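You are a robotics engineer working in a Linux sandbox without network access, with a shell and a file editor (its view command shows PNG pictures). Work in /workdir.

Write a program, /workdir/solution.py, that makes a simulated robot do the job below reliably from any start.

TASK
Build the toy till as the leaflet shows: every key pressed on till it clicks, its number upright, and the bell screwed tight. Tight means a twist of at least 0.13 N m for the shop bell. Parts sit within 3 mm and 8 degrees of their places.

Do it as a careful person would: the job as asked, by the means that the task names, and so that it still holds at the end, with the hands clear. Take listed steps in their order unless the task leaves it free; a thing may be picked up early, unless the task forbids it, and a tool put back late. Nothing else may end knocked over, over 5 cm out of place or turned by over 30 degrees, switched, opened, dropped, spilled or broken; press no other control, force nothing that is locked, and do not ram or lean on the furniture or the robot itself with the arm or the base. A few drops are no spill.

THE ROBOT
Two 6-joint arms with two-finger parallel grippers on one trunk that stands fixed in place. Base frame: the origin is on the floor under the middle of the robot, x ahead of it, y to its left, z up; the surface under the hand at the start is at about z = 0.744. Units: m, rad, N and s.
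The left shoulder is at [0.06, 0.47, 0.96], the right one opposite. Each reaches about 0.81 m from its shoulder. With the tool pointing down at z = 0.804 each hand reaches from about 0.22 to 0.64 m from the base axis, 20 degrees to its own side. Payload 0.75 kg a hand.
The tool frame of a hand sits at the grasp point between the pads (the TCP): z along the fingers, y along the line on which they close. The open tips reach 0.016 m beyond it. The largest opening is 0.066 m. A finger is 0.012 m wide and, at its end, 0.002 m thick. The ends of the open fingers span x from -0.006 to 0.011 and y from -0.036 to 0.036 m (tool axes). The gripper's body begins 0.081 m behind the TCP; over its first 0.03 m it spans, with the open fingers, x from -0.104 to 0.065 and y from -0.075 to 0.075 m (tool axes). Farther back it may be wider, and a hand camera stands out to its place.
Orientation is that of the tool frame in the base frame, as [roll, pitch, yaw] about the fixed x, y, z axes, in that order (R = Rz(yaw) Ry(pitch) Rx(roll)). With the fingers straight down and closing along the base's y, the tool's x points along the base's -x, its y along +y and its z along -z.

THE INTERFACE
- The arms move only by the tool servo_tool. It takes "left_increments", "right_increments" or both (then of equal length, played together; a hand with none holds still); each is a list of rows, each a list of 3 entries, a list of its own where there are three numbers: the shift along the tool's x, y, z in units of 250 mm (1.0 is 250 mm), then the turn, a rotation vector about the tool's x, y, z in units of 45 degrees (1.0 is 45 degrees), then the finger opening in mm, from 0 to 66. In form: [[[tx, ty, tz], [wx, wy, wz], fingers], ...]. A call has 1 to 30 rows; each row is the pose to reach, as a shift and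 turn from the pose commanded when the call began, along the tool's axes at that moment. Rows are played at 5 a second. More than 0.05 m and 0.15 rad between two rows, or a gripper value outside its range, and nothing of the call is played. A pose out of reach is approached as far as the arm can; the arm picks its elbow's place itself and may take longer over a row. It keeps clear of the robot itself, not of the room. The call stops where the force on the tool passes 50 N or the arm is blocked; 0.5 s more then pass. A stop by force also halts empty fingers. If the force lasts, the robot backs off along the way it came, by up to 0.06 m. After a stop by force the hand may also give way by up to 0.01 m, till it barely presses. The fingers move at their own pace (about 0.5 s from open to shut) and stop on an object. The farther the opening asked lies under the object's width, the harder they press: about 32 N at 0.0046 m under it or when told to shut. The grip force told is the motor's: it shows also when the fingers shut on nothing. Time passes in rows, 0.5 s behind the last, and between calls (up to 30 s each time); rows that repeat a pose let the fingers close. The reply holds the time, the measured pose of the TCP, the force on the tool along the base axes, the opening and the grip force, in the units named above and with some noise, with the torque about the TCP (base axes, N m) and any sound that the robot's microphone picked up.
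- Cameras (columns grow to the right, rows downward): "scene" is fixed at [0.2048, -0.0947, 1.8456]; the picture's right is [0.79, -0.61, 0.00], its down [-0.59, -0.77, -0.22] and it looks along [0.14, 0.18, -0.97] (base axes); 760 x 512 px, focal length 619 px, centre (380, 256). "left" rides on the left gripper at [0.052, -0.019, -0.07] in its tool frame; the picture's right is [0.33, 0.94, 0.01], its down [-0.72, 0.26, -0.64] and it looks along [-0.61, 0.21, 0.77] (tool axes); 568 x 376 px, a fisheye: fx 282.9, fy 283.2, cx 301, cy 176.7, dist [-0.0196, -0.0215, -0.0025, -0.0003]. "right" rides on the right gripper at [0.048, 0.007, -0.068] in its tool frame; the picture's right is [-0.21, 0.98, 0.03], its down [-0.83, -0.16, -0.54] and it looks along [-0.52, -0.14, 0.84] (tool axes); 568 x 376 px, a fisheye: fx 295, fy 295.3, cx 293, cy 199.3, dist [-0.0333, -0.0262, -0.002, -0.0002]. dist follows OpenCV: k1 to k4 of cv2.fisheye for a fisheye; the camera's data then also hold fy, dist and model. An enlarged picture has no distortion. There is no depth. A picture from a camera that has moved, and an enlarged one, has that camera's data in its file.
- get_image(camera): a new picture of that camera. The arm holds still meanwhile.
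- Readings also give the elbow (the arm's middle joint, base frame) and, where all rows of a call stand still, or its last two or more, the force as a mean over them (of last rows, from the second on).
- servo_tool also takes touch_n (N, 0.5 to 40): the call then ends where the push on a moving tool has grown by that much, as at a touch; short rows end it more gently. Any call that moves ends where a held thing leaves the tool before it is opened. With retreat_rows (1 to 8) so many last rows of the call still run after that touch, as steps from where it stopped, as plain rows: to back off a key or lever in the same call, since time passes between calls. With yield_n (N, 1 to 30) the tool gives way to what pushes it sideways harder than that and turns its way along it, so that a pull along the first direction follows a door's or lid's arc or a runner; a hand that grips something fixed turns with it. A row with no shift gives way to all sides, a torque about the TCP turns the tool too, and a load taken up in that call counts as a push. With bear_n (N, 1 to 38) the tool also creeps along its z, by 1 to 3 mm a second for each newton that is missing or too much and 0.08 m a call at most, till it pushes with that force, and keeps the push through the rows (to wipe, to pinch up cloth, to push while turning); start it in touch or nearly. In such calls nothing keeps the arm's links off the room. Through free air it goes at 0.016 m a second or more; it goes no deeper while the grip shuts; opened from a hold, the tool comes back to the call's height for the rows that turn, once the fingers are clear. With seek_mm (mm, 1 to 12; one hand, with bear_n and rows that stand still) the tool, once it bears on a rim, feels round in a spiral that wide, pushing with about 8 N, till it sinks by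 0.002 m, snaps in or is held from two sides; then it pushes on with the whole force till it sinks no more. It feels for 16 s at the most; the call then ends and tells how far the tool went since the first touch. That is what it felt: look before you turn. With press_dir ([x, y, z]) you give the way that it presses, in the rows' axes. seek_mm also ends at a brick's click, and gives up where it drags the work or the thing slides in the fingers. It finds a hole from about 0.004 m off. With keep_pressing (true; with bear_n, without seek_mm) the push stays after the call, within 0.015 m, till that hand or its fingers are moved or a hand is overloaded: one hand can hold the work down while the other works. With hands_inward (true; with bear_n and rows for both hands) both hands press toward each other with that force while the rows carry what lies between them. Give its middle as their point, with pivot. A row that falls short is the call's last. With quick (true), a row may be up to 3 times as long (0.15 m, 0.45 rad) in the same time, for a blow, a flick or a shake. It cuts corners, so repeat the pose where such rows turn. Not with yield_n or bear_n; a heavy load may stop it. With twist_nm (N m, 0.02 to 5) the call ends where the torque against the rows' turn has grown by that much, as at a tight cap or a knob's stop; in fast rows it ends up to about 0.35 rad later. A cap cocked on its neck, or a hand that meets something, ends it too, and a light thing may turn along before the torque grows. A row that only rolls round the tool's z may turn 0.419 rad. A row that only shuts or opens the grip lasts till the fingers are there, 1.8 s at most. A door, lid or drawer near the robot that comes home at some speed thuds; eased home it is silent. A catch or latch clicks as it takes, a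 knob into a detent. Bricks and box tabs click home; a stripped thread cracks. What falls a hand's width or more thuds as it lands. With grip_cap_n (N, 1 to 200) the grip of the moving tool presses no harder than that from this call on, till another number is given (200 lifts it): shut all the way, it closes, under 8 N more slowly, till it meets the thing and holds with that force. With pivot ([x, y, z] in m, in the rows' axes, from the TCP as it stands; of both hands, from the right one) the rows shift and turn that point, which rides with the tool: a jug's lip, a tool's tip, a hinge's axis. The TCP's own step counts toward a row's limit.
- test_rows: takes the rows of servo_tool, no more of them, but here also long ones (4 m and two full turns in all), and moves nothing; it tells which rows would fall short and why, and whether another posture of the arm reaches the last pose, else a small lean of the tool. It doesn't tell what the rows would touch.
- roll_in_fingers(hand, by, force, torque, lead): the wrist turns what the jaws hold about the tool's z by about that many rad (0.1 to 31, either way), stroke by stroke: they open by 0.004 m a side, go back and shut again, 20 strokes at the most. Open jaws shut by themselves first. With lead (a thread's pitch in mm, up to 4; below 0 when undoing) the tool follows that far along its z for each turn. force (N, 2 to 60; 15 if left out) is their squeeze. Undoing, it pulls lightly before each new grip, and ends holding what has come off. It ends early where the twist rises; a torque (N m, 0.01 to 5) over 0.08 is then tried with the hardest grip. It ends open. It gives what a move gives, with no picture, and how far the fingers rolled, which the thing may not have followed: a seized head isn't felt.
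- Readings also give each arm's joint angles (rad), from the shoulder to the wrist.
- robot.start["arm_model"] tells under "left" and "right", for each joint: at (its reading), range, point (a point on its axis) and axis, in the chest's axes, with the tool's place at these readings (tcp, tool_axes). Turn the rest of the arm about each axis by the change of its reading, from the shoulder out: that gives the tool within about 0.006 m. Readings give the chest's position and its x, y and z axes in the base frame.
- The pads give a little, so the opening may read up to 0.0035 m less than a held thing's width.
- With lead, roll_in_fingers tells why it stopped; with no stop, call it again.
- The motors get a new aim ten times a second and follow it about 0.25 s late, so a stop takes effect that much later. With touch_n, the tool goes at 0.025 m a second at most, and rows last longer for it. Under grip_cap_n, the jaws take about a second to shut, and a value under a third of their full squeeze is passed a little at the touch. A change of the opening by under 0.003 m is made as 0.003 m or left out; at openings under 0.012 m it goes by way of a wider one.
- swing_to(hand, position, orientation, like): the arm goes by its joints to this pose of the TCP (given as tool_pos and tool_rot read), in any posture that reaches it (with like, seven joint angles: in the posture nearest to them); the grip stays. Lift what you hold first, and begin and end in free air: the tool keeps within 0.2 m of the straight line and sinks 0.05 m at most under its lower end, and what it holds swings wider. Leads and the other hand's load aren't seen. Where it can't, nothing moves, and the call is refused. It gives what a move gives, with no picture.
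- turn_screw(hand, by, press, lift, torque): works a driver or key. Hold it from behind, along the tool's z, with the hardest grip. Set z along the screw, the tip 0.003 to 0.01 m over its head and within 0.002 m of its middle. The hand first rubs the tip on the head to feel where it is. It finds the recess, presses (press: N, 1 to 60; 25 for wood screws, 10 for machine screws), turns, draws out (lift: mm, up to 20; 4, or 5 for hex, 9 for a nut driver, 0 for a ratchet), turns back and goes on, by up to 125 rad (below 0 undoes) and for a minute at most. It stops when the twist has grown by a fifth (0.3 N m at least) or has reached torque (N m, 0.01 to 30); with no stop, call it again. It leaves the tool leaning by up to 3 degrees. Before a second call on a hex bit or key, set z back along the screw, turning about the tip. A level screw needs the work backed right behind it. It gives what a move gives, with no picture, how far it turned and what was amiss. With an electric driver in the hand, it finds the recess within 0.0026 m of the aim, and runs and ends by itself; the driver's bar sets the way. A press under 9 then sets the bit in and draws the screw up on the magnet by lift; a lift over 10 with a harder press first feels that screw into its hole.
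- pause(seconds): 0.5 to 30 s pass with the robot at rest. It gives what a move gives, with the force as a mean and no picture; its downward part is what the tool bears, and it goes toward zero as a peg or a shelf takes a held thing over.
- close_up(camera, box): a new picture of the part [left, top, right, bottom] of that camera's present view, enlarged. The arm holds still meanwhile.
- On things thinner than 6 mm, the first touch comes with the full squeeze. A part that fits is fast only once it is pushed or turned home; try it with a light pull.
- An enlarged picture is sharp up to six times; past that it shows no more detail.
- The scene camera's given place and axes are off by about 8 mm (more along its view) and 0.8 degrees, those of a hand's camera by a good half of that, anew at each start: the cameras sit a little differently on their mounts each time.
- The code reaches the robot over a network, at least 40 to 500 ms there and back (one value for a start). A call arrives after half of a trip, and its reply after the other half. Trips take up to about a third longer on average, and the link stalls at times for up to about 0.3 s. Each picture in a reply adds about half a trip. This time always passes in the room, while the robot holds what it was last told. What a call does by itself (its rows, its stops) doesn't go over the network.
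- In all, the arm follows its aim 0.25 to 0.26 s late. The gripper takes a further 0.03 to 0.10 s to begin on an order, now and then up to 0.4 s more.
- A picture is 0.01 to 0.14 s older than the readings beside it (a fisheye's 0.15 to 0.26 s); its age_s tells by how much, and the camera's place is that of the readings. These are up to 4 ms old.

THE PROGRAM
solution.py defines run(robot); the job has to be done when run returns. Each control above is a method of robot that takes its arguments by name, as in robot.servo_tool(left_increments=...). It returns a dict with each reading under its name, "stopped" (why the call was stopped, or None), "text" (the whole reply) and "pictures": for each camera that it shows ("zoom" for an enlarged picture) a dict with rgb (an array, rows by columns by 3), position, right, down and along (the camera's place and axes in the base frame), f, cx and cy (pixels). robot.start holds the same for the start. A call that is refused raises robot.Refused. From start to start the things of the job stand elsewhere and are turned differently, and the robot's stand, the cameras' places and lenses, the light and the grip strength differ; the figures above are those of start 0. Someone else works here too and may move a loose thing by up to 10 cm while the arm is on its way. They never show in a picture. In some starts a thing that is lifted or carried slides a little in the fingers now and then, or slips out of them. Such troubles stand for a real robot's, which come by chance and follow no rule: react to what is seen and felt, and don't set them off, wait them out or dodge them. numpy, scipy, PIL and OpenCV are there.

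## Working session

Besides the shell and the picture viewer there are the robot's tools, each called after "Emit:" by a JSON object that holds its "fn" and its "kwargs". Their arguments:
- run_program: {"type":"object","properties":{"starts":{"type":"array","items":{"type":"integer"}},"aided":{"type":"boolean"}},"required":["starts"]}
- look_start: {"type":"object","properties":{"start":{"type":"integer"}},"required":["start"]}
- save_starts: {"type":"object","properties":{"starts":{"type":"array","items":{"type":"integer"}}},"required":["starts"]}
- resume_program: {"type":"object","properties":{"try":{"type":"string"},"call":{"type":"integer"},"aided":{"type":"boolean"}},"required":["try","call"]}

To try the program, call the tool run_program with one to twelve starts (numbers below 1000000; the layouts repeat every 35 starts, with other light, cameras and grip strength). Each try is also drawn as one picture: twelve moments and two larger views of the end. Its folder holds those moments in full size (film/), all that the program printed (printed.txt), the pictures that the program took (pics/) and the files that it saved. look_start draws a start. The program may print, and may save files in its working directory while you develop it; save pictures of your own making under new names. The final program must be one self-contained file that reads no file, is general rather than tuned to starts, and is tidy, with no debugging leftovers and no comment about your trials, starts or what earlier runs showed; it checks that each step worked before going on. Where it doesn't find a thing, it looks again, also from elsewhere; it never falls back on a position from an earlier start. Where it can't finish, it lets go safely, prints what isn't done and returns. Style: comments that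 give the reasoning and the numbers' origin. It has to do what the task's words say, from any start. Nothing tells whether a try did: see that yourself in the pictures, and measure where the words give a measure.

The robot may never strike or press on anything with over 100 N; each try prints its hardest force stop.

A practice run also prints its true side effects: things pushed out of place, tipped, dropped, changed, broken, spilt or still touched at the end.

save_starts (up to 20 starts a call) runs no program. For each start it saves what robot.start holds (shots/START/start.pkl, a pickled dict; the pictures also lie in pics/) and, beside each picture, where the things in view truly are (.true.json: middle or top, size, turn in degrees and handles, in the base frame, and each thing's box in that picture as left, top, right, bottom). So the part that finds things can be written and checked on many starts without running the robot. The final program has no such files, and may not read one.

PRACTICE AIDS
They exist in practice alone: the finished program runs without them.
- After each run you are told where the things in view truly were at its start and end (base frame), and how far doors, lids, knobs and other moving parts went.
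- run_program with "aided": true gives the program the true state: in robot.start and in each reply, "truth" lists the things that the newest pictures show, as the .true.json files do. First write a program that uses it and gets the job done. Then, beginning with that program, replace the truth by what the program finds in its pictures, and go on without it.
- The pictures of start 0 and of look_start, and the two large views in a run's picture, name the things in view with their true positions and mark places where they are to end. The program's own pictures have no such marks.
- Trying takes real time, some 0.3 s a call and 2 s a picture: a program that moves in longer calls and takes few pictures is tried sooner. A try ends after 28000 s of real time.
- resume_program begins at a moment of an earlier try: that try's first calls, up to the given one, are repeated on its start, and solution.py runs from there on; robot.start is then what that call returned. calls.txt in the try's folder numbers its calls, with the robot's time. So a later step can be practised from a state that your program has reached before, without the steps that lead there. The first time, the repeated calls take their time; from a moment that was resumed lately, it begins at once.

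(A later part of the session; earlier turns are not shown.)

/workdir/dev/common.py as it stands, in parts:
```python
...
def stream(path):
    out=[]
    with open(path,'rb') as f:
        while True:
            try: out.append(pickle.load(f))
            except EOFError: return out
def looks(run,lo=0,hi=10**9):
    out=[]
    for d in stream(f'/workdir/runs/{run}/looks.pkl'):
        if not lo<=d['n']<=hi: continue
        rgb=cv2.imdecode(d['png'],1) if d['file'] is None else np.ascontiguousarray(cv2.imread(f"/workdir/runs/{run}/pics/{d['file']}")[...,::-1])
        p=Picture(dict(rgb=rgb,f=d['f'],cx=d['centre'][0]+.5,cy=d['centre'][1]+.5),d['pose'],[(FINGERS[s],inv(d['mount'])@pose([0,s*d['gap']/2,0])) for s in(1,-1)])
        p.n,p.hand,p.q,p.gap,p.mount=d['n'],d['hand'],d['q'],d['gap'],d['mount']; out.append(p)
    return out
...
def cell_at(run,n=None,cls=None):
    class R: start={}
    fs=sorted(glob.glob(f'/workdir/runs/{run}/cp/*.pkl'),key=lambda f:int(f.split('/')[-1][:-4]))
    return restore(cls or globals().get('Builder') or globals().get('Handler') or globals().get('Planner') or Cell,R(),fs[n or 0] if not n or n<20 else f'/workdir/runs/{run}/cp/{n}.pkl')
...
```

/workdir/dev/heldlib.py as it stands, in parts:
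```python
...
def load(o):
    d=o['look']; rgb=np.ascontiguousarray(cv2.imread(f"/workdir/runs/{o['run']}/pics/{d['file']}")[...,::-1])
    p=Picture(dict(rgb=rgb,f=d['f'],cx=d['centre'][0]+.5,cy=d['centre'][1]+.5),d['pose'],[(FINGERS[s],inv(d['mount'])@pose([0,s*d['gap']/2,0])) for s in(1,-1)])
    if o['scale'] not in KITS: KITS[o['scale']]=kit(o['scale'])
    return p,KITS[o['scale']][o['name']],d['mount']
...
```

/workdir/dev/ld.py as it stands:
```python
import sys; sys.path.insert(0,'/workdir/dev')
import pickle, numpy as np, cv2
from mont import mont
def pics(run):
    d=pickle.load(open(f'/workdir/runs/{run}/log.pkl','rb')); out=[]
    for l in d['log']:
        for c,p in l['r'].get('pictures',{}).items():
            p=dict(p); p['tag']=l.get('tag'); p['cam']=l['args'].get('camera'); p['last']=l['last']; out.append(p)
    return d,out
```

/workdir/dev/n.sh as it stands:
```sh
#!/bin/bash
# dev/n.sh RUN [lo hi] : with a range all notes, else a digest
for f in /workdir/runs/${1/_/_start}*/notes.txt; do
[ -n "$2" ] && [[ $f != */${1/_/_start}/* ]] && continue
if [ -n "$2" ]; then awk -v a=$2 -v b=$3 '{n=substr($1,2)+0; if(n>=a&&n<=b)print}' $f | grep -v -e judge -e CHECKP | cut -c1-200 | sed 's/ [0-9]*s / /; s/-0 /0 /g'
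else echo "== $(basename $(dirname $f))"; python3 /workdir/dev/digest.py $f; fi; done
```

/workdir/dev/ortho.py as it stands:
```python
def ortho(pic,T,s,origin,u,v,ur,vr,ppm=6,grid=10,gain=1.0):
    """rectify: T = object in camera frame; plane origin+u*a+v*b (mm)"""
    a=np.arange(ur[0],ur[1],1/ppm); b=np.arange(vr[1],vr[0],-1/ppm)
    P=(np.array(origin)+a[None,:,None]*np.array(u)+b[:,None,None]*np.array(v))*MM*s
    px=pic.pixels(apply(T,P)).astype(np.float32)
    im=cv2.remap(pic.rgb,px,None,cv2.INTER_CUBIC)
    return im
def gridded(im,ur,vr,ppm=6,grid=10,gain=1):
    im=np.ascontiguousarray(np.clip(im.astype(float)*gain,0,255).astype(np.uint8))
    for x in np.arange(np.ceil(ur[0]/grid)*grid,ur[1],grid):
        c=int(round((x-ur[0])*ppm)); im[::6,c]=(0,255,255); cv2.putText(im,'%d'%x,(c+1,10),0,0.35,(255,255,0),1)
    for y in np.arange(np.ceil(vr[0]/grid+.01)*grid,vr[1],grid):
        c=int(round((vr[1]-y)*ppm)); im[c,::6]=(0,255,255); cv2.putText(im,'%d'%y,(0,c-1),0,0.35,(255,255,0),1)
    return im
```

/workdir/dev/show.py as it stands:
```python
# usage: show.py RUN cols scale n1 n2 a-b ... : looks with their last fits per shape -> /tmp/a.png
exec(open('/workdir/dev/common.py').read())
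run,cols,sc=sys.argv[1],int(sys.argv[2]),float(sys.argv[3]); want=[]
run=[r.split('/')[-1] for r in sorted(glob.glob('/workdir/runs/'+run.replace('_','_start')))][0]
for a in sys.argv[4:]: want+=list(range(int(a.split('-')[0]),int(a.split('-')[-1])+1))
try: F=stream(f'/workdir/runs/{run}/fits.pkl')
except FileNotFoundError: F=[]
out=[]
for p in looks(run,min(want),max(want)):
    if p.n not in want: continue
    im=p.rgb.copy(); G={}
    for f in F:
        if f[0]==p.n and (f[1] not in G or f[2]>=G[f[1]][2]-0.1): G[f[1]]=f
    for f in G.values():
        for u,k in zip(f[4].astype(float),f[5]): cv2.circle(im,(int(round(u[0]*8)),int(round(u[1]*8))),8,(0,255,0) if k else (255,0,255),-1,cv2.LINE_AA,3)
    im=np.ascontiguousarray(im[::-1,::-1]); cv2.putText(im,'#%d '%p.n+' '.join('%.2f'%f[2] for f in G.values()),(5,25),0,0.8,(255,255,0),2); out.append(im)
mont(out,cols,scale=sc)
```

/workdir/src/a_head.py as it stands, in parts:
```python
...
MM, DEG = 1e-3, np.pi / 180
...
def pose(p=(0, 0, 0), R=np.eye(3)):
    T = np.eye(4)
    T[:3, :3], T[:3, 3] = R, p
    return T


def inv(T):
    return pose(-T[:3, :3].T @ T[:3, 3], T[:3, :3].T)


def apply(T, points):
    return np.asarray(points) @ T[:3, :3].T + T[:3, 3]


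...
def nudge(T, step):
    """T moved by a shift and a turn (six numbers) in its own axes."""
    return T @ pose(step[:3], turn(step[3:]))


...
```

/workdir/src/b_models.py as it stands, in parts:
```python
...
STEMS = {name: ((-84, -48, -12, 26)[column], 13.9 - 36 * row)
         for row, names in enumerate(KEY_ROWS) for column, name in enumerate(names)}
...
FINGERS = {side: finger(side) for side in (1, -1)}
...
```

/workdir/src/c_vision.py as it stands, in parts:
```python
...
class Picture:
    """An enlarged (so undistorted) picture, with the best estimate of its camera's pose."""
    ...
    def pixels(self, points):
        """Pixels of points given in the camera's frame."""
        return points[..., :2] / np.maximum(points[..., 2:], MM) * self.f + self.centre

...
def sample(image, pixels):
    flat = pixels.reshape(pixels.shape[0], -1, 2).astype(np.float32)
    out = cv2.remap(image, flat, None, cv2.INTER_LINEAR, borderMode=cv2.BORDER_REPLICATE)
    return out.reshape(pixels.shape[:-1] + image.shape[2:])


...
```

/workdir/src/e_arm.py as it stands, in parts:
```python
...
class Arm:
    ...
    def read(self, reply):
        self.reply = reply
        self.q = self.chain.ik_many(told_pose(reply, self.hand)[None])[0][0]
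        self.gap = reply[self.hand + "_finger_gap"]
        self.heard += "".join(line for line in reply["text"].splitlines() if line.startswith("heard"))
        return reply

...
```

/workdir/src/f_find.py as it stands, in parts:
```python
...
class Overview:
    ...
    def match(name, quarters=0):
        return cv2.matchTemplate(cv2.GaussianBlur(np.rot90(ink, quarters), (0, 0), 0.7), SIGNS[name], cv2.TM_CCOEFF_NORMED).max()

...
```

Emit:
{"fn": "run_program", "kwargs": {"starts": [255,266,251,256,238,278,263,237]}}

```text
start 255: the program ran to its end; ended at 1944 s after 1110 calls; force stops 0; side effects: none; picture: runs/057_start255/film.png
truly, at the start (base frame, m): till body middle [0.503, -0.028, 0.782], turned -98.0 degrees; cash insert middle [0.561, 0.382, 0.759], turned 179.0 degrees; display post middle [0.562, -0.427, 0.775], turned 77.0 degrees; price display middle [0.547, -0.326, 0.762], turned -90.0 degrees; paper roll middle [0.363, -0.199, 0.758], turned 59.0 degrees; gold play coin middle [0.447, -0.408, 0.763], turned 109.0 degrees; silver play coin middle [0.416, -0.316, 0.761], turned 109.0 degrees; brown play coin middle [0.432, -0.363, 0.759], turned 109.0 degrees; number five key middle [0.371, 0.174, 0.749], turned -80.0 degrees; number seven key middle [0.294, 0.268, 0.749], turned 107.0 degrees; number two key middle [0.3, 0.039, 0.749], turned -156.0 degrees; number nine key middle [0.351, -0.01, 0.749], turned -159.0 degrees; number one key middle [0.308, 0.425, 0.749], turned 26.0 degrees; number zero key middle [0.323, 0.138, 0.749], turned 89.0 degrees; number eight key middle [0.658, 0.085, 0.749], turned -166.0 degrees; number three key middle [0.339, -0.083, 0.749], turned -151.0 degrees
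truly, at the end (base frame, m): till body middle [0.393, -0.004, 0.782], turned -166.0 degrees; cash insert middle [0.385, 0.032, 0.765], turned -166.0 degrees; display post middle [0.456, -0.052, 0.828], turned 104.0 degrees; price display middle [0.456, -0.052, 0.869], turned -166.0 degrees; paper roll middle [0.328, -0.075, 0.813], turned 15.0 degrees; gold play coin middle [0.311, -0.02, 0.81], turned 14.0 degrees; silver play coin middle [0.303, 0.011, 0.808], turned -165.0 degrees; brown play coin middle [0.296, 0.04, 0.806], turned 14.0 degrees; number five key middle [0.435, 0.03, 0.801], turned -166.0 degrees; number seven key middle [0.48, 0.003, 0.801], turned -166.0 degrees; number two key middle [0.427, 0.066, 0.801], turned -166.0 degrees; number nine key middle [0.408, -0.015, 0.801], turned -166.0 degrees; number one key middle [0.463, 0.075, 0.801], turned -166.0 degrees; number zero key middle [0.352, 0.048, 0.801], turned -166.0 degrees; number eight key middle [0.444, -0.006, 0.801], turned -166.0 degrees; number three key middle [0.39, 0.057, 0.801], turned -166.0 degrees
bell: tightened with 0.23 N m
the key 8 is not seen in its seat
The till is built.
real 1465 s, cpu 145 s, 465 MB

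start 266: the program ran to its end; ended at 1674 s after 1144 calls; force stops 1, the hardest at 50 N; side effects: none; picture: runs/057_start266/film.png
truly, at the start (base frame, m): till body middle [0.57, 0.018, 0.773], turned 84.0 degrees; cash insert middle [0.591, 0.424, 0.749], turned 112.0 degrees; display post middle [0.414, -0.369, 0.767], turned 59.0 degrees; price display middle [0.589, -0.311, 0.753], turned 151.0 degrees; paper roll middle [0.345, 0.065, 0.748], turned 79.0 degrees; gold play coin middle [0.395, -0.158, 0.754], turned 99.0 degrees; silver play coin middle [0.412, -0.258, 0.751], turned 99.0 degrees; brown play coin middle [0.404, -0.209, 0.749], turned 99.0 degrees; number five key middle [0.327, 0.228, 0.739], turned 92.0 degrees; number seven key middle [0.439, 0.218, 0.739], turned -109.0 degrees; number two key middle [0.647, 0.184, 0.739], turned -35.0 degrees; number nine key middle [0.33, 0.134, 0.739], turned 104.0 degrees; number one key middle [0.403, 0.054, 0.739], turned 20.0 degrees; number zero key middle [0.415, 0.348, 0.739], turned 91.0 degrees; number eight key middle [0.673, 0.28, 0.739], turned -144.0 degrees; number three key middle [0.477, 0.201, 0.739], turned 154.0 degrees
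truly, at the end (base frame, m): till body middle [0.42, -0.008, 0.773], turned -165.0 degrees; cash insert middle [0.411, 0.029, 0.756], turned -165.0 degrees; display post middle [0.487, -0.057, 0.822], turned 105.0 degrees; price display middle [0.487, -0.057, 0.865], turned -165.0 degrees; paper roll middle [0.354, -0.084, 0.807], turned 16.0 degrees; gold play coin middle [0.337, -0.026, 0.804], turned -165.0 degrees; silver play coin middle [0.327, 0.005, 0.801], turned -165.0 degrees; brown play coin middle [0.32, 0.036, 0.799], turned -165.0 degrees; number five key middle [0.464, 0.029, 0.793], turned -165.0 degrees; number seven key middle [0.512, 0.001, 0.793], turned -164.0 degrees; number two key middle [0.454, 0.066, 0.793], turned -165.0 degrees; number nine key middle [0.437, -0.019, 0.793], turned -165.0 degrees; number one key middle [0.492, 0.076, 0.793], turned -165.0 degrees; number zero key middle [0.377, 0.045, 0.793], turned -165.0 degrees; number eight key middle [0.474, -0.009, 0.793], turned -164.0 degrees; number three key middle [0.417, 0.056, 0.793], turned -165.0 degrees
bell: tightened with 0.27 N m
The till is built.
real 1287 s, cpu 98 s, 455 MB

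start 251: the program ran to its end; ended at 1598 s after 1084 calls; force stops 0; side effects: none; picture: runs/057_start251/film.png
truly, at the start (base frame, m): till body middle [0.531, -0.026, 0.784], turned -101.0 degrees; cash insert middle [0.48, 0.3, 0.76], turned 79.0 degrees; display post middle [0.393, -0.022, 0.777], turned 171.0 degrees; price display middle [0.455, -0.372, 0.763], turned -150.0 degrees; paper roll middle [0.271, -0.238, 0.759], turned -160.0 degrees; gold play coin middle [0.388, -0.291, 0.764], turned -121.0 degrees; silver play coin middle [0.341, -0.379, 0.762], turned 62.0 degrees; brown play coin middle [0.364, -0.336, 0.76], turned 64.0 degrees; number five key middle [0.363, 0.343, 0.75], turned 10.0 degrees; number seven key middle [0.634, 0.213, 0.75], turned -93.0 degrees; number two key middle [0.342, 0.198, 0.75], turned 34.0 degrees; number nine key middle [0.31, 0.131, 0.75], turned 102.0 degrees; number one key middle [0.285, 0.324, 0.75], turned -118.0 degrees; number zero key middle [0.346, 0.007, 0.75], turned -123.0 degrees; number eight key middle [0.337, 0.522, 0.75], turned -149.0 degrees; number three key middle [0.512, 0.149, 0.75], turned -161.0 degrees
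truly, at the end (base frame, m): till body middle [0.369, 0.003, 0.784], turned -165.0 degrees; cash insert middle [0.359, 0.04, 0.766], turned -165.0 degrees; display post middle [0.435, -0.046, 0.832], turned 105.0 degrees; price display middle [0.435, -0.046, 0.875], turned -165.0 degrees; paper roll middle [0.304, -0.072, 0.817], turned -165.0 degrees; gold play coin middle [0.286, -0.015, 0.814], turned 15.0 degrees; silver play coin middle [0.276, 0.015, 0.811], turned -165.0 degrees; brown play coin middle [0.267, 0.046, 0.809], turned -165.0 degrees; number five key middle [0.412, 0.039, 0.804], turned -165.0 degrees; number seven key middle [0.46, 0.012, 0.804], turned -165.0 degrees; number two key middle [0.402, 0.077, 0.804], turned -165.0 degrees; number nine key middle [0.385, -0.008, 0.804], turned -165.0 degrees; number one key middle [0.439, 0.087, 0.804], turned -165.0 degrees; number zero key middle [0.325, 0.056, 0.804], turned -165.0 degrees; number eight key middle [0.422, 0.002, 0.804], turned -165.0 degrees; number three key middle [0.365, 0.066, 0.804], turned -165.0 degrees
bell: tightened with 0.22 N m
The till is built.
real 1261 s, cpu 112 s, 492 MB

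start 256: the program ran to its end; ended at 1327 s after 1039 calls; force stops 0; side effects: none; picture: runs/057_start256/film.png
truly, at the start (base frame, m): till body middle [0.498, 0.026, 0.778], turned 22.0 degrees; cash insert middle [0.441, 0.324, 0.755], turned -77.0 degrees; display post middle [0.517, -0.231, 0.772], turned -7.0 degrees; price display middle [0.355, -0.379, 0.758], turned 136.0 degrees; paper roll middle [0.298, -0.048, 0.754], turned -12.0 degrees; gold play coin middle [0.386, -0.284, 0.759], turned -68.0 degrees; silver play coin middle [0.35, -0.192, 0.757], turned -68.0 degrees; brown play coin middle [0.369, -0.239, 0.755], turned 112.0 degrees; number five key middle [0.292, 0.423, 0.745], turned 35.0 degrees; number seven key middle [0.412, 0.131, 0.745], turned -90.0 degrees; number two key middle [0.425, 0.509, 0.745], turned 9.0 degrees; number nine key middle [0.344, 0.36, 0.745], turned -64.0 degrees; number one key middle [0.302, 0.213, 0.745], turned -46.0 degrees; number zero key middle [0.364, 0.109, 0.745], turned -14.0 degrees; number eight key middle [0.287, 0.011, 0.745], turned 152.0 degrees; number three key middle [0.494, 0.463, 0.745], turned 102.0 degrees
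truly, at the end (base frame, m): till body middle [0.386, 0.021, 0.778], turned -165.0 degrees; cash insert middle [0.377, 0.057, 0.762], turned -165.0 degrees; display post middle [0.451, -0.026, 0.826], turned 15.0 degrees; price display middle [0.452, -0.026, 0.868], turned -165.0 degrees; paper roll middle [0.322, -0.053, 0.811], turned 15.0 degrees; gold play coin middle [0.303, 0.002, 0.808], turned 15.0 degrees; silver play coin middle [0.295, 0.033, 0.806], turned 15.0 degrees; brown play coin middle [0.287, 0.064, 0.804], turned -165.0 degrees; number five key middle [0.429, 0.057, 0.798], turned -165.0 degrees; number seven key middle [0.475, 0.03, 0.798], turned -165.0 degrees; number two key middle [0.419, 0.093, 0.798], turned -165.0 degrees; number nine key middle [0.402, 0.01, 0.798], turned -165.0 degrees; number one key middle [0.455, 0.103, 0.798], turned -164.0 degrees; number zero key middle [0.344, 0.073, 0.798], turned -165.0 degrees; number eight key middle [0.439, 0.02, 0.798], turned -164.0 degrees; number three key middle [0.382, 0.083, 0.798], turned -164.0 degrees
bell: tightened with 0.23 N m
The till is built.
real 1149 s, cpu 92 s, 490 MB

start 238: the program ran to its end; ended at 1580 s after 1017 calls; force stops 0; side effects: none; picture: runs/057_start238/film.png
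truly, at the start (base frame, m): till body middle [0.534, 0.08, 0.77], turned -84.0 degrees; cash insert middle [0.529, 0.422, 0.748], turned 129.0 degrees; display post middle [0.673, 0.115, 0.764], turned 133.0 degrees; price display middle [0.584, -0.189, 0.751], turned 131.0 degrees; paper roll middle [0.343, -0.106, 0.747], turned 82.0 degrees; gold play coin middle [0.372, -0.289, 0.752], turned -92.0 degrees; silver play coin middle [0.375, -0.196, 0.75], turned -92.0 degrees; brown play coin middle [0.374, -0.243, 0.748], turned 88.0 degrees; number five key middle [0.398, 0.207, 0.739], turned -93.0 degrees; number seven key middle [0.396, 0.12, 0.739], turned 93.0 degrees; number two key middle [0.31, 0.196, 0.739], turned -95.0 degrees; number nine key middle [0.293, 0.393, 0.739], turned 5.0 degrees; number one key middle [0.568, 0.288, 0.739], turned -178.0 degrees; number zero key middle [0.32, 0.248, 0.739], turned 35.0 degrees; number eight key middle [0.434, 0.235, 0.739], turned 162.0 degrees; number three key middle [0.379, -0.014, 0.739], turned -36.0 degrees
truly, at the end (base frame, m): till body middle [0.397, 0.017, 0.77], turned -166.0 degrees; cash insert middle [0.39, 0.051, 0.754], turned -166.0 degrees; display post middle [0.457, -0.03, 0.815], turned 104.0 degrees; price display middle [0.457, -0.03, 0.854], turned -166.0 degrees; paper roll middle [0.334, -0.052, 0.801], turned 14.0 degrees; gold play coin middle [0.321, 0.002, 0.798], turned 13.0 degrees; silver play coin middle [0.313, 0.031, 0.796], turned 13.0 degrees; brown play coin middle [0.305, 0.06, 0.794], turned -167.0 degrees; number five key middle [0.438, 0.05, 0.789], turned -166.0 degrees; number seven key middle [0.481, 0.023, 0.789], turned -167.0 degrees; number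 two key middle [0.43, 0.084, 0.789], turned -166.0 degrees; number nine key middle [0.412, 0.006, 0.789], turned -166.0 degrees; number one key middle [0.465, 0.093, 0.789], turned -166.0 degrees; number zero key middle [0.359, 0.067, 0.789], turned -166.0 degrees; number eight key middle [0.447, 0.015, 0.789], turned -166.0 degrees; number three key middle [0.395, 0.076, 0.789], turned -166.0 degrees
bell: tightened with 0.22 N m
The till is built.
real 1255 s, cpu 89 s, 469 MB

start 278: the program ran to its end; ended at 1636 s after 928 calls; force stops 0; side effects: none; picture: runs/057_start278/film.png
truly, at the start (base frame, m): till body middle [0.466, 0.087, 0.777], turned 94.0 degrees; cash insert middle [0.522, 0.346, 0.756], turned -93.0 degrees; display post middle [0.613, -0.192, 0.771], turned -172.0 degrees; price display middle [0.254, -0.227, 0.759], turned -162.0 degrees; paper roll middle [0.329, -0.349, 0.755], turned 147.0 degrees; gold play coin middle [0.344, -0.163, 0.76], turned 81.0 degrees; silver play coin middle [0.332, -0.251, 0.758], turned 82.0 degrees; brown play coin middle [0.338, -0.208, 0.756], turned 82.0 degrees; number five key middle [0.728, 0.328, 0.747], turned -77.0 degrees; number seven key middle [0.244, 0.439, 0.747], turned 145.0 degrees; number two key middle [0.341, 0.13, 0.747], turned -12.0 degrees; number nine key middle [0.573, 0.222, 0.747], turned 109.0 degrees; number one key middle [0.231, 0.172, 0.747], turned -5.0 degrees; number zero key middle [0.374, 0.238, 0.747], turned 133.0 degrees; number eight key middle [0.246, 0.491, 0.747], turned -64.0 degrees; number three key middle [0.422, 0.323, 0.747], turned -95.0 degrees
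truly, at the end (base frame, m): till body middle [0.365, 0.044, 0.777], turned -166.0 degrees; cash insert middle [0.356, 0.076, 0.762], turned -166.0 degrees; display post middle [0.422, 0.0, 0.819], turned -166.0 degrees; price display middle [0.422, -0.001, 0.857], turned -166.0 degrees; paper roll middle [0.306, -0.021, 0.806], turned 14.0 degrees; gold play coin middle [0.292, 0.029, 0.803], turned -167.0 degrees; silver play coin middle [0.285, 0.057, 0.801], turned -167.0 degrees; brown play coin middle [0.277, 0.084, 0.8], turned -166.0 degrees; number five key middle [0.404, 0.075, 0.794], turned -166.0 degrees; number seven key middle [0.445, 0.05, 0.794], turned -167.0 degrees; number two key middle [0.395, 0.108, 0.794], turned -166.0 degrees; number nine key middle [0.379, 0.034, 0.794], turned -166.0 degrees; number one key middle [0.428, 0.116, 0.794], turned -166.0 degrees; number zero key middle [0.328, 0.091, 0.794], turned -166.0 degrees; number eight key middle [0.412, 0.042, 0.794], turned -166.0 degrees; number three key middle [0.362, 0.1, 0.794], turned -166.0 degrees
bell: tightened with 0.21 N m
The till is built.
real 1228 s, cpu 71 s, 503 MB

start 263: the program ran to its end; ended at 1345 s after 1045 calls; force stops 0; side effects: none; picture: runs/057_start263/film.png
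truly, at the start (base frame, m): till body middle [0.509, -0.029, 0.777], turned -88.0 degrees; cash insert middle [0.438, 0.267, 0.755], turned -94.0 degrees; display post middle [0.427, -0.484, 0.771], turned 149.0 degrees; price display middle [0.693, -0.403, 0.758], turned 133.0 degrees; paper roll middle [0.349, -0.129, 0.754], turned 6.0 degrees; gold play coin middle [0.393, -0.344, 0.759], turned 87.0 degrees; silver play coin middle [0.398, -0.249, 0.757], turned 87.0 degrees; brown play coin middle [0.395, -0.298, 0.755], turned 87.0 degrees; number five key middle [0.673, 0.171, 0.745], turned 48.0 degrees; number seven key middle [0.353, 0.115, 0.745], turned -155.0 degrees; number two key middle [0.264, 0.257, 0.745], turned 157.0 degrees; number nine key middle [0.266, 0.099, 0.745], turned -179.0 degrees; number one key middle [0.233, 0.315, 0.745], turned -167.0 degrees; number zero key middle [0.412, -0.179, 0.745], turned -52.0 degrees; number eight key middle [0.343, -0.043, 0.745], turned 58.0 degrees; number three key middle [0.32, 0.049, 0.745], turned -18.0 degrees
truly, at the end (base frame, m): till body middle [0.376, -0.044, 0.777], turned -166.0 degrees; cash insert middle [0.367, -0.01, 0.761], turned -166.0 degrees; display post middle [0.438, -0.091, 0.823], turned -166.0 degrees; price display middle [0.438, -0.09, 0.863], turned -166.0 degrees; paper roll middle [0.314, -0.114, 0.808], turned 14.0 degrees; gold play coin middle [0.296, -0.061, 0.805], turned -166.0 degrees; silver play coin middle [0.289, -0.032, 0.803], turned 14.0 degrees; brown play coin middle [0.282, -0.003, 0.801], turned -166.0 degrees; number five key middle [0.418, -0.011, 0.796], turned -165.0 degrees; number seven key middle [0.462, -0.037, 0.796], turned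 -166.0 degrees; number two key middle [0.409, 0.024, 0.796], turned -165.0 degrees; number nine key middle [0.392, -0.055, 0.796], turned -166.0 degrees; number one key middle [0.444, 0.033, 0.796], turned -166.0 degrees; number zero key middle [0.337, 0.006, 0.796], turned -165.0 degrees; number eight key middle [0.427, -0.046, 0.796], turned -166.0 degrees; number three key middle [0.374, 0.015, 0.796], turned -165.0 degrees
bell: tightened with 0.23 N m
The till is built.
real 1169 s, cpu 96 s, 425 MB

start 237: the program ran to its end; ended at 1496 s after 1005 calls; force stops 0; side effects: none; picture: runs/057_start237/film.png
truly, at the start (base frame, m): till body middle [0.48, -0.068, 0.768], turned -80.0 degrees; cash insert middle [0.565, 0.237, 0.747], turned -78.0 degrees; display post middle [0.509, -0.569, 0.762], turned 29.0 degrees; price display middle [0.287, -0.284, 0.749], turned 74.0 degrees; paper roll middle [0.26, -0.085, 0.745], turned -74.0 degrees; gold play coin middle [0.369, -0.243, 0.75], turned -93.0 degrees; silver play coin middle [0.368, -0.335, 0.748], turned 89.0 degrees; brown play coin middle [0.369, -0.29, 0.746], turned 89.0 degrees; number five key middle [0.422, 0.125, 0.737], turned -125.0 degrees; number seven key middle [0.356, -0.041, 0.737], turned -167.0 degrees; number two key middle [0.584, 0.1, 0.737], turned 15.0 degrees; number nine key middle [0.351, 0.217, 0.737], turned 143.0 degrees; number one key middle [0.315, 0.421, 0.737], turned -31.0 degrees; number zero key middle [0.417, 0.082, 0.737], turned 6.0 degrees; number eight key middle [0.265, 0.201, 0.737], turned -165.0 degrees; number three key middle [0.247, 0.355, 0.737], turned -128.0 degrees
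truly, at the end (base frame, m): till body middle [0.373, 0.007, 0.768], turned -165.0 degrees; cash insert middle [0.365, 0.04, 0.752], turned -165.0 degrees; display post middle [0.433, -0.038, 0.812], turned 15.0 degrees; price display middle [0.433, -0.037, 0.851], turned -165.0 degrees; paper roll middle [0.313, -0.062, 0.798], turned -166.0 degrees; gold play coin middle [0.298, -0.009, 0.795], turned 14.0 degrees; silver play coin middle [0.29, 0.019, 0.793], turned -165.0 degrees; brown play coin middle [0.281, 0.047, 0.791], turned -166.0 degrees; number five key middle [0.413, 0.039, 0.786], turned -165.0 degrees; number seven key middle [0.455, 0.014, 0.786], turned -165.0 degrees; number two key middle [0.404, 0.073, 0.786], turned -166.0 degrees; number nine key middle [0.388, -0.004, 0.786], turned -165.0 degrees; number one key middle [0.438, 0.082, 0.786], turned -165.0 degrees; number zero key middle [0.334, 0.055, 0.786], turned -165.0 degrees; number eight key middle [0.421, 0.005, 0.786], turned -166.0 degrees; number three key middle [0.37, 0.064, 0.786], turned -165.0 degrees
bell: tightened with 0.23 N m
The till is built.
real 1186 s, cpu 81 s, 495 MB
```

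```bash
cd /workdir; dev/n.sh 057_ | cut -c1-260; grep -n "CHECKPOINT before 8\|CHECKPOINT before 9" runs/057_start255/notes.txt; awk '/CHECKPOINT before 8/,/CHECKPOINT before 9/' runs/057_start255/notes.txt | grep -v "see_till\|steer\|identify" | cut -c1-150 | head -70
```

```text
== 057_start237
#188 find display 1 <292.1 -280.7 748.9 y73.6 t0.0> 
#243 find 4 0.92 <288.3 95.2 736.7 y13.3 t0.0> 
#282 see_held 7 0.79 19.7 [-2.5 0.46 3.9 -1 -1.7 0.24] 
#714 see_held 2 0.81 19.7 [-2.7 0.9 7.2 1.1 2.8 -0.13] 
#1003 1490s picks 29 | tries drawer:6 post:2 | proud 19 total:-1.3
== 057_start238
#219 find total 0.89 <361.7 248.0 738.1 y-21.4 t0.0> 
#293 see_held 2 0.88 19.9 [-7 0.72 9.4 -0.85 -1.2 -0.48] 
#295 see_held 2 1 19.9 [7 -0.56 -8.5 0.58 0.05 1.8] 
#899 see_held gold 0.64 3.8 [14.1 0.44 0.97 -6.4 0.02 3.3] 
#903 see_held gold 1 3.8 [-3.2 -0.36 -5.3 3.7 -498 -8.1] 
#1015 1574s picks 30 | tries drawer:6 post:2 | proud 19 total:-1.5 roll:1.0
== 057_start251
#273 find bell 0.87 <621.1 -225.7 747.2 y-0.6 t0.0> 
#1082 1592s picks 29 | tries drawer:6 bell:4 8:3 silver:2 | proud 19 7:1.0
== 057_start255
#207 find 0 0.97 <361.7 55.7 749.3 y85.3 t0.0> 
#564 see_held 8 0.2 24.5 [4.5 0.16 -3.3 -0.15 0.2 1.9] x3
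#620 TROUBLE the key 8 is not seen in its seat  
#659 find 8 0.85 <452.9 -20.9 804.3 y-166.8 t92.3> 
#913 see_held total 0.95 20.7 [0.24 -0.11 3.4 -4.2 -1.3 0.34] 
#1068 see_held display 0.96 23.5 [2.9 -0.04 10.3 -4 1.8 -0.15] 
#1108 1938s picks 30 | tries drawer:6 8:2 9:2 brown:2 | proud 19 bell:-1.6 1:-1.9 2:-1.8 3:-1.4 0:-1.4 total:-1.0 silver:-1.0 gold:-1.2 roll:1.0 display:1.0
== 057_start256
#905 see_held silver 1 4.1 [-1.3 0.04 3.5 10.3 0.03 0.27] 
#1037 1322s picks 28 | tries drawer:6 | proud 19 bell:-1.0 1:-1.3 3:-1.1
== 057_start263
#205 find bell 0.88 <273.2 -195.4 746.7 y4.8 t0.0> 
#213 find 1 0.92 <239.4 315.3 747.2 y-167.4 t0.0> 
#255 see_held 9 0.93 20.3 [-1.6 -0.22 4.4 0.1 0.79 -6.5] 
#379 see_held drawer 0.57 51.3 [0.1 0.19 -0.35 9.8 -1.5 1.8] x6
#711 see_held 5 0.97 20.3 [-1.6 -0.24 3.7 -1.4 0.51 -1.4] 
#1043 1340s picks 28 | tries drawer:6 | proud 19 bell:-1.9 6:-1.3 total:-1.2 brown:-1.1 roll:2.2 post:1.0 display:1.5
== 057_start266
#407 find 7 0.98 <390.8 252.3 737.0 y-65.4 t0.0> 
#462 [stopped in row 10 (left hand): the force on the tool passed its limit at 50 N (the readings are from after the stop); the co 
#524 see_held drawer 0.83 55.4 [-0.6 0.32 3.3 -0.5 -9.7 -9.2] 
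#731 see_held 8 1 21.8 [-0.99 0.11 3.6 2.6 0.93 -0.7] 
#804 see_held 5 1 21.8 [-1.1 0.12 3.1 1.8 0.5 -3.2] 
#1142 1669s picks 32 | tries drawer:6 | proud 19 bell:-2.1 total:-1.6 roll:1.3
== 057_start278
#171 find bell 0.83 <426.9 -246.3 744.7 y-14.1 t0.0> 
#179 find total 0.79 <238.3 51.1 745.2 y28.9 t0.0> 
#464 [left hand out of reach, approached as far as the arm can: row 5 (row 5: the arm would meet the robot's body; short by 0.003  x3
#926 1629s picks 25 | tries drawer:6 8:2 silver:2 post:3 | proud 19 5:1.2 total:-1.6
361:#554 928s CHECKPOINT before 8
463:#698 1229s CHECKPOINT before 9
#554 928s CHECKPOINT before 8
#554 928s plan 8 left 3.8 9.1 <654.2 97.0 756.7 y-57.4 t134.9> <300.0 140.0 749.3 y120.0 t0.0>
#557 935s judge 8 <661.0 89.4 749.3 y-165.0 t0.0> 0.79 1 0.76 0.87
#557 935s judge 8 <661.0 89.4 749.3 y-165.0 t0.0> 0.79 1 0.76 0.87
#557 935s judge 8 <661.0 89.4 749.3 y-165.0 t0.0> 0.79 1 0.76 0.87
#557 935s judge 8 <661.0 89.4 749.3 y-165.0 t0.0> 0.79 1 0.76 0.87
#557 935s judge 8 <661.0 89.4 749.3 y-165.0 t0.0> 0.79 1 0.76 0.87
#557 935s judge 8 <661.0 89.4 749.3 y-165.0 t0.0> 0.79 1 0.76 0.87
#557 935s see_again 8 0.74 [0.76 -1.2 0 0 0 -10.7]
#562 944s grip 8 24.5 21.6 33
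#564 946s see_held 8 0.2 24.5 [4.5 0.16 -3.3 -0.15 0.2 1.9]
#567 953s see_held 8 0.18 24.5 [2.4 -0.1 -0.3 -2.1 -0.37 2.6]
#568 953s set_down 0
#569 957s down [0.12 -0.28 -0.21]
#573 963s plan 8 left 0.27 1.7 <300.1 140.0 762.4 y30.0 t165.0> None
#576 968s judge 8 <298.9 138.8 749.3 y101.5 t0.0> 0.98 1 0.79 1.4
#576 968s see_again 8 0.92 [-0.52 1.6 0 0 0 -324]
#576 968s plan 8 left 0.15 2.3 <305.2 140.0 760.7 y-168.5 t165.0> None
#579 974s judge 8 <299.1 138.1 749.3 y101.0 t0.0> 0.95 1 0.79 0.76
#579 974s see_again 8 0.9 [-0.69 -0.12 0 0 0 -7.5]
#582 980s grip 8 20.7 21.6 32.8
#584 982s see_held 8 1 20.7 [0.39 0.06 0.27 -0.52 0.01 -0.05]
#584 982s CHECKPOINT held 8
#588 988s see_held 8 0.81 20.7 [-5.3 0.31 8.3 -1.8 -1.3 -0.12]
#594 1000s slide_in 8 2 <-1.1 1.9 3.5 y0.0 t0.5>
#595 1004s slide_in 8 10 <-1.0 1.5 3.5 y0.1 t0.4>
#596 1007s slide_in 8 18 <-0.9 1.9 3.5 y0.0 t0.6>
#597 1010s slide_in 8 27 <-0.6 1.3 3.4 y0.0 t0.2>
#598 1013s slide_in 8 36 <-0.4 0.7 3.4 y0.1 t0.4>
#599 1013s see_held 8 0.82 20.7 [0.01 -0.05 0.04 -1.5 -0.48 -1.2]
#605 1020s proud 8 0.03 <-0.0 0.1 -0.2 y-0.1 t0.0>
#609 1026s proud 8 0.24 <0.2 0.1 -0.5 y-0.5 t0.0>
#612 1031s proud 8 0.2 <-0.0 -0.2 -4.6 y-0.7 t0.0>
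#616 1038s proud 8 0.13 <-0.2 0.1 -0.1 y0.7 t0.0>
#620 1046s proud 8 0.21 <-0.0 -0.3 -5.0 y-0.4 t0.0>
#620 1046s TROUBLE the key 8 is not seen in its seat 
#625 1056s find_till_again 0.94 <396.2 -1.9 741.8 y-165.3 t0.3>
#628 1059s judge 8 <451.4 -19.5 805.6 y13.8 t89.6> 0.94 1 1 1.2
#629 1059s judge 8 <451.5 -19.6 805.5 y13.8 t89.7> 0.94 1 1 1.2
#630 1059s judge 8 <555.8 -285.2 752.3 y89.9 t90.0> 0.89 0.51 1 0.26
#638 1081s judge 8 <452.6 -19.9 803.5 y13.8 t88.8> 0.96 0.97 0.97 2.1
#639 1081s judge 8 <452.7 -19.6 803.6 y13.6 t89.0> 0.98 0.97 0.96 2.1
#643 1097s judge 8 <453.4 -22.6 808.6 y104.9 t100.3> 0.9 0.76 0.93 0.8
#646 1106s judge 8 <452.6 -19.9 804.5 y13.3 t19.3> 0.97 1 1 1.4
#647 1106s judge 8 <452.6 -19.9 804.5 y13.3 t19.4> 0.97 1 1 1.4
#652 1116s judge 8 <451.8 -19.7 803.8 y14.3 t89.8> 1 1 1 1.3
#653 1116s judge 8 <451.8 -19.7 803.8 y14.3 t89.8> 1 1 1 1.2
#659 1150s judge 8 <452.9 -20.9 804.3 y13.2 t92.3> 0.99 1 0.88 1.1
#659 1150s find 8 0.85 <452.9 -20.9 804.3 y-166.8 t92.3>
#659 1150s plan 8 right 1.7 7.1 <454.7 -27.8 815.3 y-76.8 t132.7> <420.0 -500.0 749.3 y90.0 t0.0>
#662 1165s judge 8 <452.8 -19.8 803.1 y-166.5 t90.7> 1 0.87 0.82 1.2
#662 1165s judge 8 <452.8 -19.8 803.1 y-166.5 t90.2> 1 0.87 0.82 1.2
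#662 1165s judge 8 <452.8 -19.8 803.1 y-166.5 t90.2> 1 0.87 0.82 1.2
#662 1165s judge 8 <452.8 -19.8 803.1 y-166.5 t90.2> 1 0.87 0.82 1.2
#662 1165s judge 8 <452.8 -19.8 803.1 y-166.5 t90.3> 1 0.87 0.82 1.2
#662 1165s judge 8 <452.8 -19.8 803.1 y-166.5 t90.1> 1 0.87 0.82 1.2
#662 1165s see_again 8 0.57 [-0.18 1.2 -1 28.4 1.8 6.2]
#666 1173s grip 8 20.7 21.6 32.9
#668 1175s see_held 8 0.85 20.7 [-0.59 -0.01 -0.1 0.65 0.82 0.23]
#671 1182s see_held 8 0.78 20.7 [0.18 0.09 -0.41 2.1 0.65 -1.8]
#672 1182s set_down 0
#673 1186s down [-0.87 0.38 1.2]
#677 1193s plan 8 right 0.26 1.5 <420.0 -499.9 762.4 y90.0 t165.0> None
#680 1198s judge 8 <418.3 -499.6 749.3 y90.2 t0.0> 1 1 0.81 1.4
#680 1198s see_again 8 0.95 [0.44 1.7 0 0 0 3.8]
#683 1204s grip 8 20.7 21.6 32.2
#685 1206s see_held 8 0.78 20.7 [-1.1 -0.05 0.32 -0.75 0.32 3.4]
#685 1206s CHECKPOINT held 8
#689 1213s see_held 8 0.77 20.7 [0.05 -0.08 0.04 -2.3 0.59 1.4]
#692 1221s   REPLY servo_tool [heard: snap]
```

```bash
cd /workdir; OMP_NUM_THREADS=1 python3 dev/show.py 057_255 4 0.6 564 584 588 599 604 605 609 612; cp /tmp/a.png /tmp/b.png;  OMP_NUM_THREADS=1 python3 dev/show.py 057_238 4 0.6 293 295 899 903; python3 -c "
import cv2,numpy as np
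a,b=cv2.imread('/tmp/a.png'),cv2.imread('/tmp/b.png'); w=max(a.shape[1],b.shape[1]); cv2.imwrite('/tmp/a.png',np.vstack([np.pad(x,((0,0),(0,w-x.shape[1]),(0,0))) for x in (b,a)]))"
```

```text
(no output)
```

View /tmp/a.png

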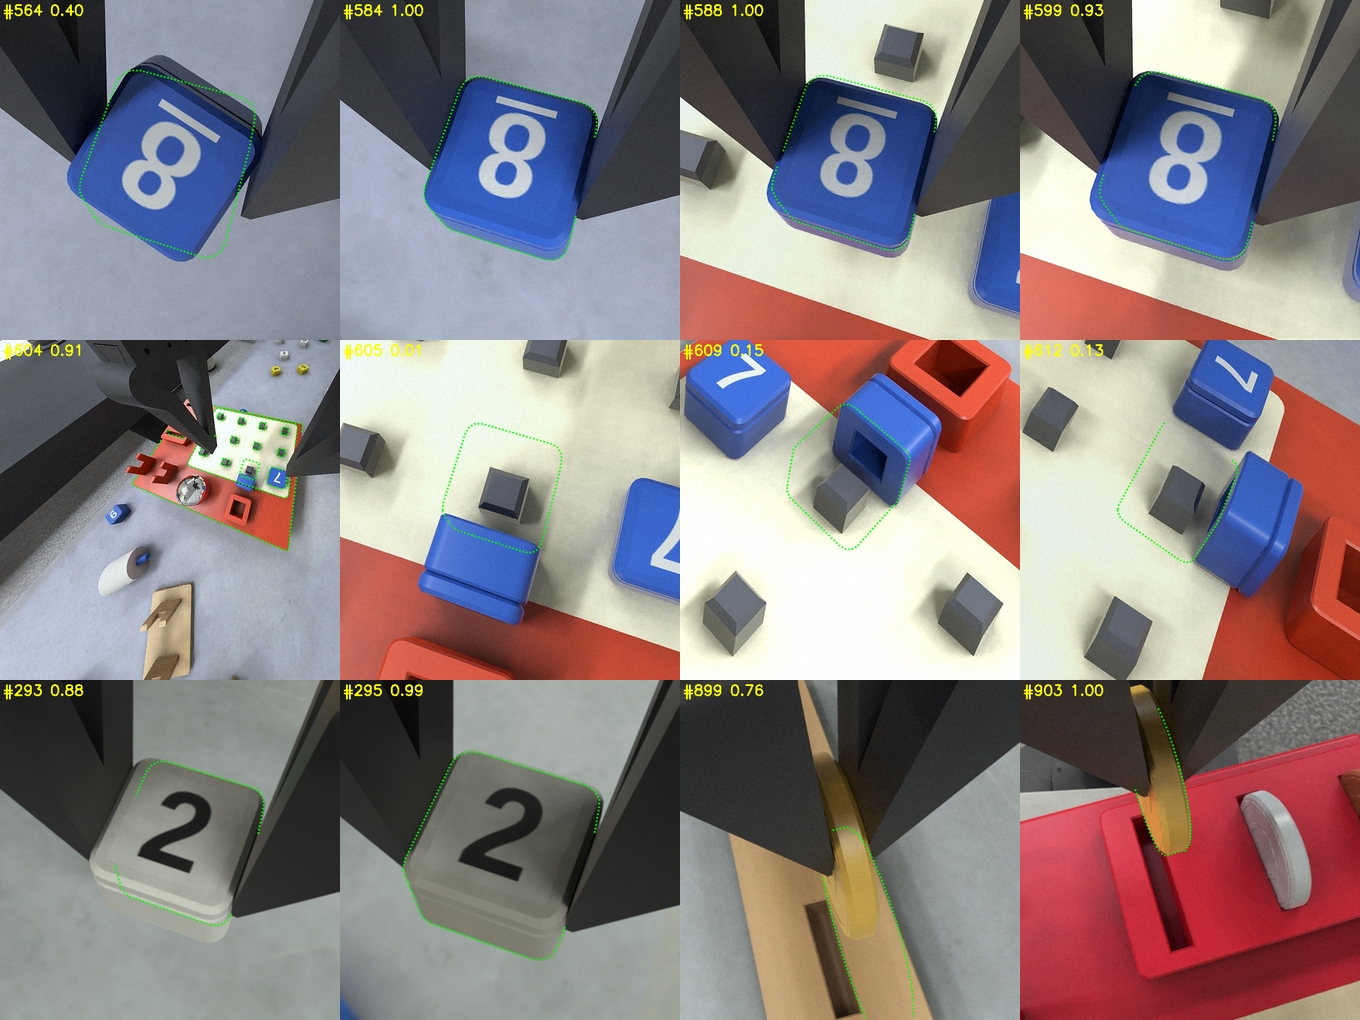

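```bash
cd /workdir; cat > dev/held_set.py <<'E'
exec(open('/workdir/dev/common.py').read())
import re
C=[]
for f in sorted(glob.glob('/workdir/runs/05*/notes.txt')+glob.glob('/workdir/runs/04[78]*/notes.txt')):
    r=f.split('/')[-2]
    if not glob.glob(f'/workdir/runs/{r}/cp/*.pkl') or r.startswith('053'): continue
    F={}
    for x in stream(f'/workdir/runs/{r}/fits.pkl'): F.setdefault(x[0],[]).append(x)
    L={d['n']:d for d in stream(f'/workdir/runs/{r}/looks.pkl')}; s=cell_at(r).scale; first=True
    for l in open(f):
        if ' grip ' in l: first=True
        m=re.match(r'#(\d+) \d+s see_held (\S+) (\S+) (\S+) \[(.*)\]',l)
        if not m: continue
        n,name,sh,step=int(m[1]),m[2],float(m[3]),np.array(m[5].split(),float)/1e3
        x=min(F[n][1::2] or F[n],key=lambda x:abs(x[2]-sh)); d=L[n]; res=d['mount']@x[3]
        C.append(dict(r=r,n=n,name=name,share=sh,scale=s,look=d,res=res,prior=inv(nudge(np.eye(4),step))@res,first=first)); first=False
pickle.dump(C,open('/tmp/held.pkl','wb')); print(len(C),sum(c['name'] in STEMS for c in C))
E
cat > dev/held_lib.py <<'E'
exec(open('/workdir/dev/common.py').read())
C=pickle.load(open('/tmp/held.pkl','rb'))
def pic_of(c):
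    d=c['look']; rgb=np.ascontiguousarray(cv2.imread(f"/workdir/runs/{c['r']}/pics/{d['file']}")[...,::-1])
    return Picture(dict(rgb=rgb,f=d['f'],cx=d['centre'][0]+.5,cy=d['centre'][1]+.5),d['pose'],[(FINGERS[s],inv(d['mount'])@pose([0,s*d['gap']/2,0])) for s in(1,-1)])
import functools
kit=functools.lru_cache(None)(kit)
E
OMP_NUM_THREADS=1 python3 dev/held_set.py; cat > /tmp/t.py <<'E'
exec(open('/workdir/dev/held_lib.py').read())
# brightness profile down the near side
P=[]
zs=np.arange(-9,9,.25)
for c in [c for c in C if c['name'] in '0123456789' and c['share']>=.99][::12]:
    p=pic_of(c); T=inv(c['look']['mount'])@c['res']; cam=inv(T)[:3,3]; k=np.abs(cam[:2]).argmax()
    if abs(cam[k])<0.04: continue
    pts=np.zeros((len(zs),9,3)); pts[...,k]=np.sign(cam[k])*10.42; pts[...,1-k]=np.arange(-4,5); pts[...,2]=zs[:,None]
    v=sample(p.log,p.pixels(apply(T,pts*MM*c['scale']))).mean((1,2)); P.append(v-v[36])
print(len(P)); print(np.c_[zs,np.median(P,0)*100][36:].T)
E
OMP_NUM_THREADS=1 python3 /tmp/t.py
```

```text
2150 1336
47
[[ 0.   0.2  0.5  0.8  1.   1.2  1.5  1.8  2.   2.2  2.5  2.8  3.   3.2  3.5  3.8  4.   4.2  4.5  4.8  5.   5.2  5.5  5.8  6.   6.2  6.5  6.8  7.   7.2  7.5  7.8  8.   8.2  8.5  8.8]
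 [ 0.  -0.  -0.1 -0.1 -0.  -0.  -0.1 -0.2 -0.2 -0.2  1.2  4.8  8.7  8.8  8.   3.4  1.2  0.1  0.  -0.3 -0.2 -0.1 -0.3 -0.3  0.4  4.4  8.4  8.7  8.7  8.6  8.5  8.4  8.6  8.2  4.8 -1. ]]
```

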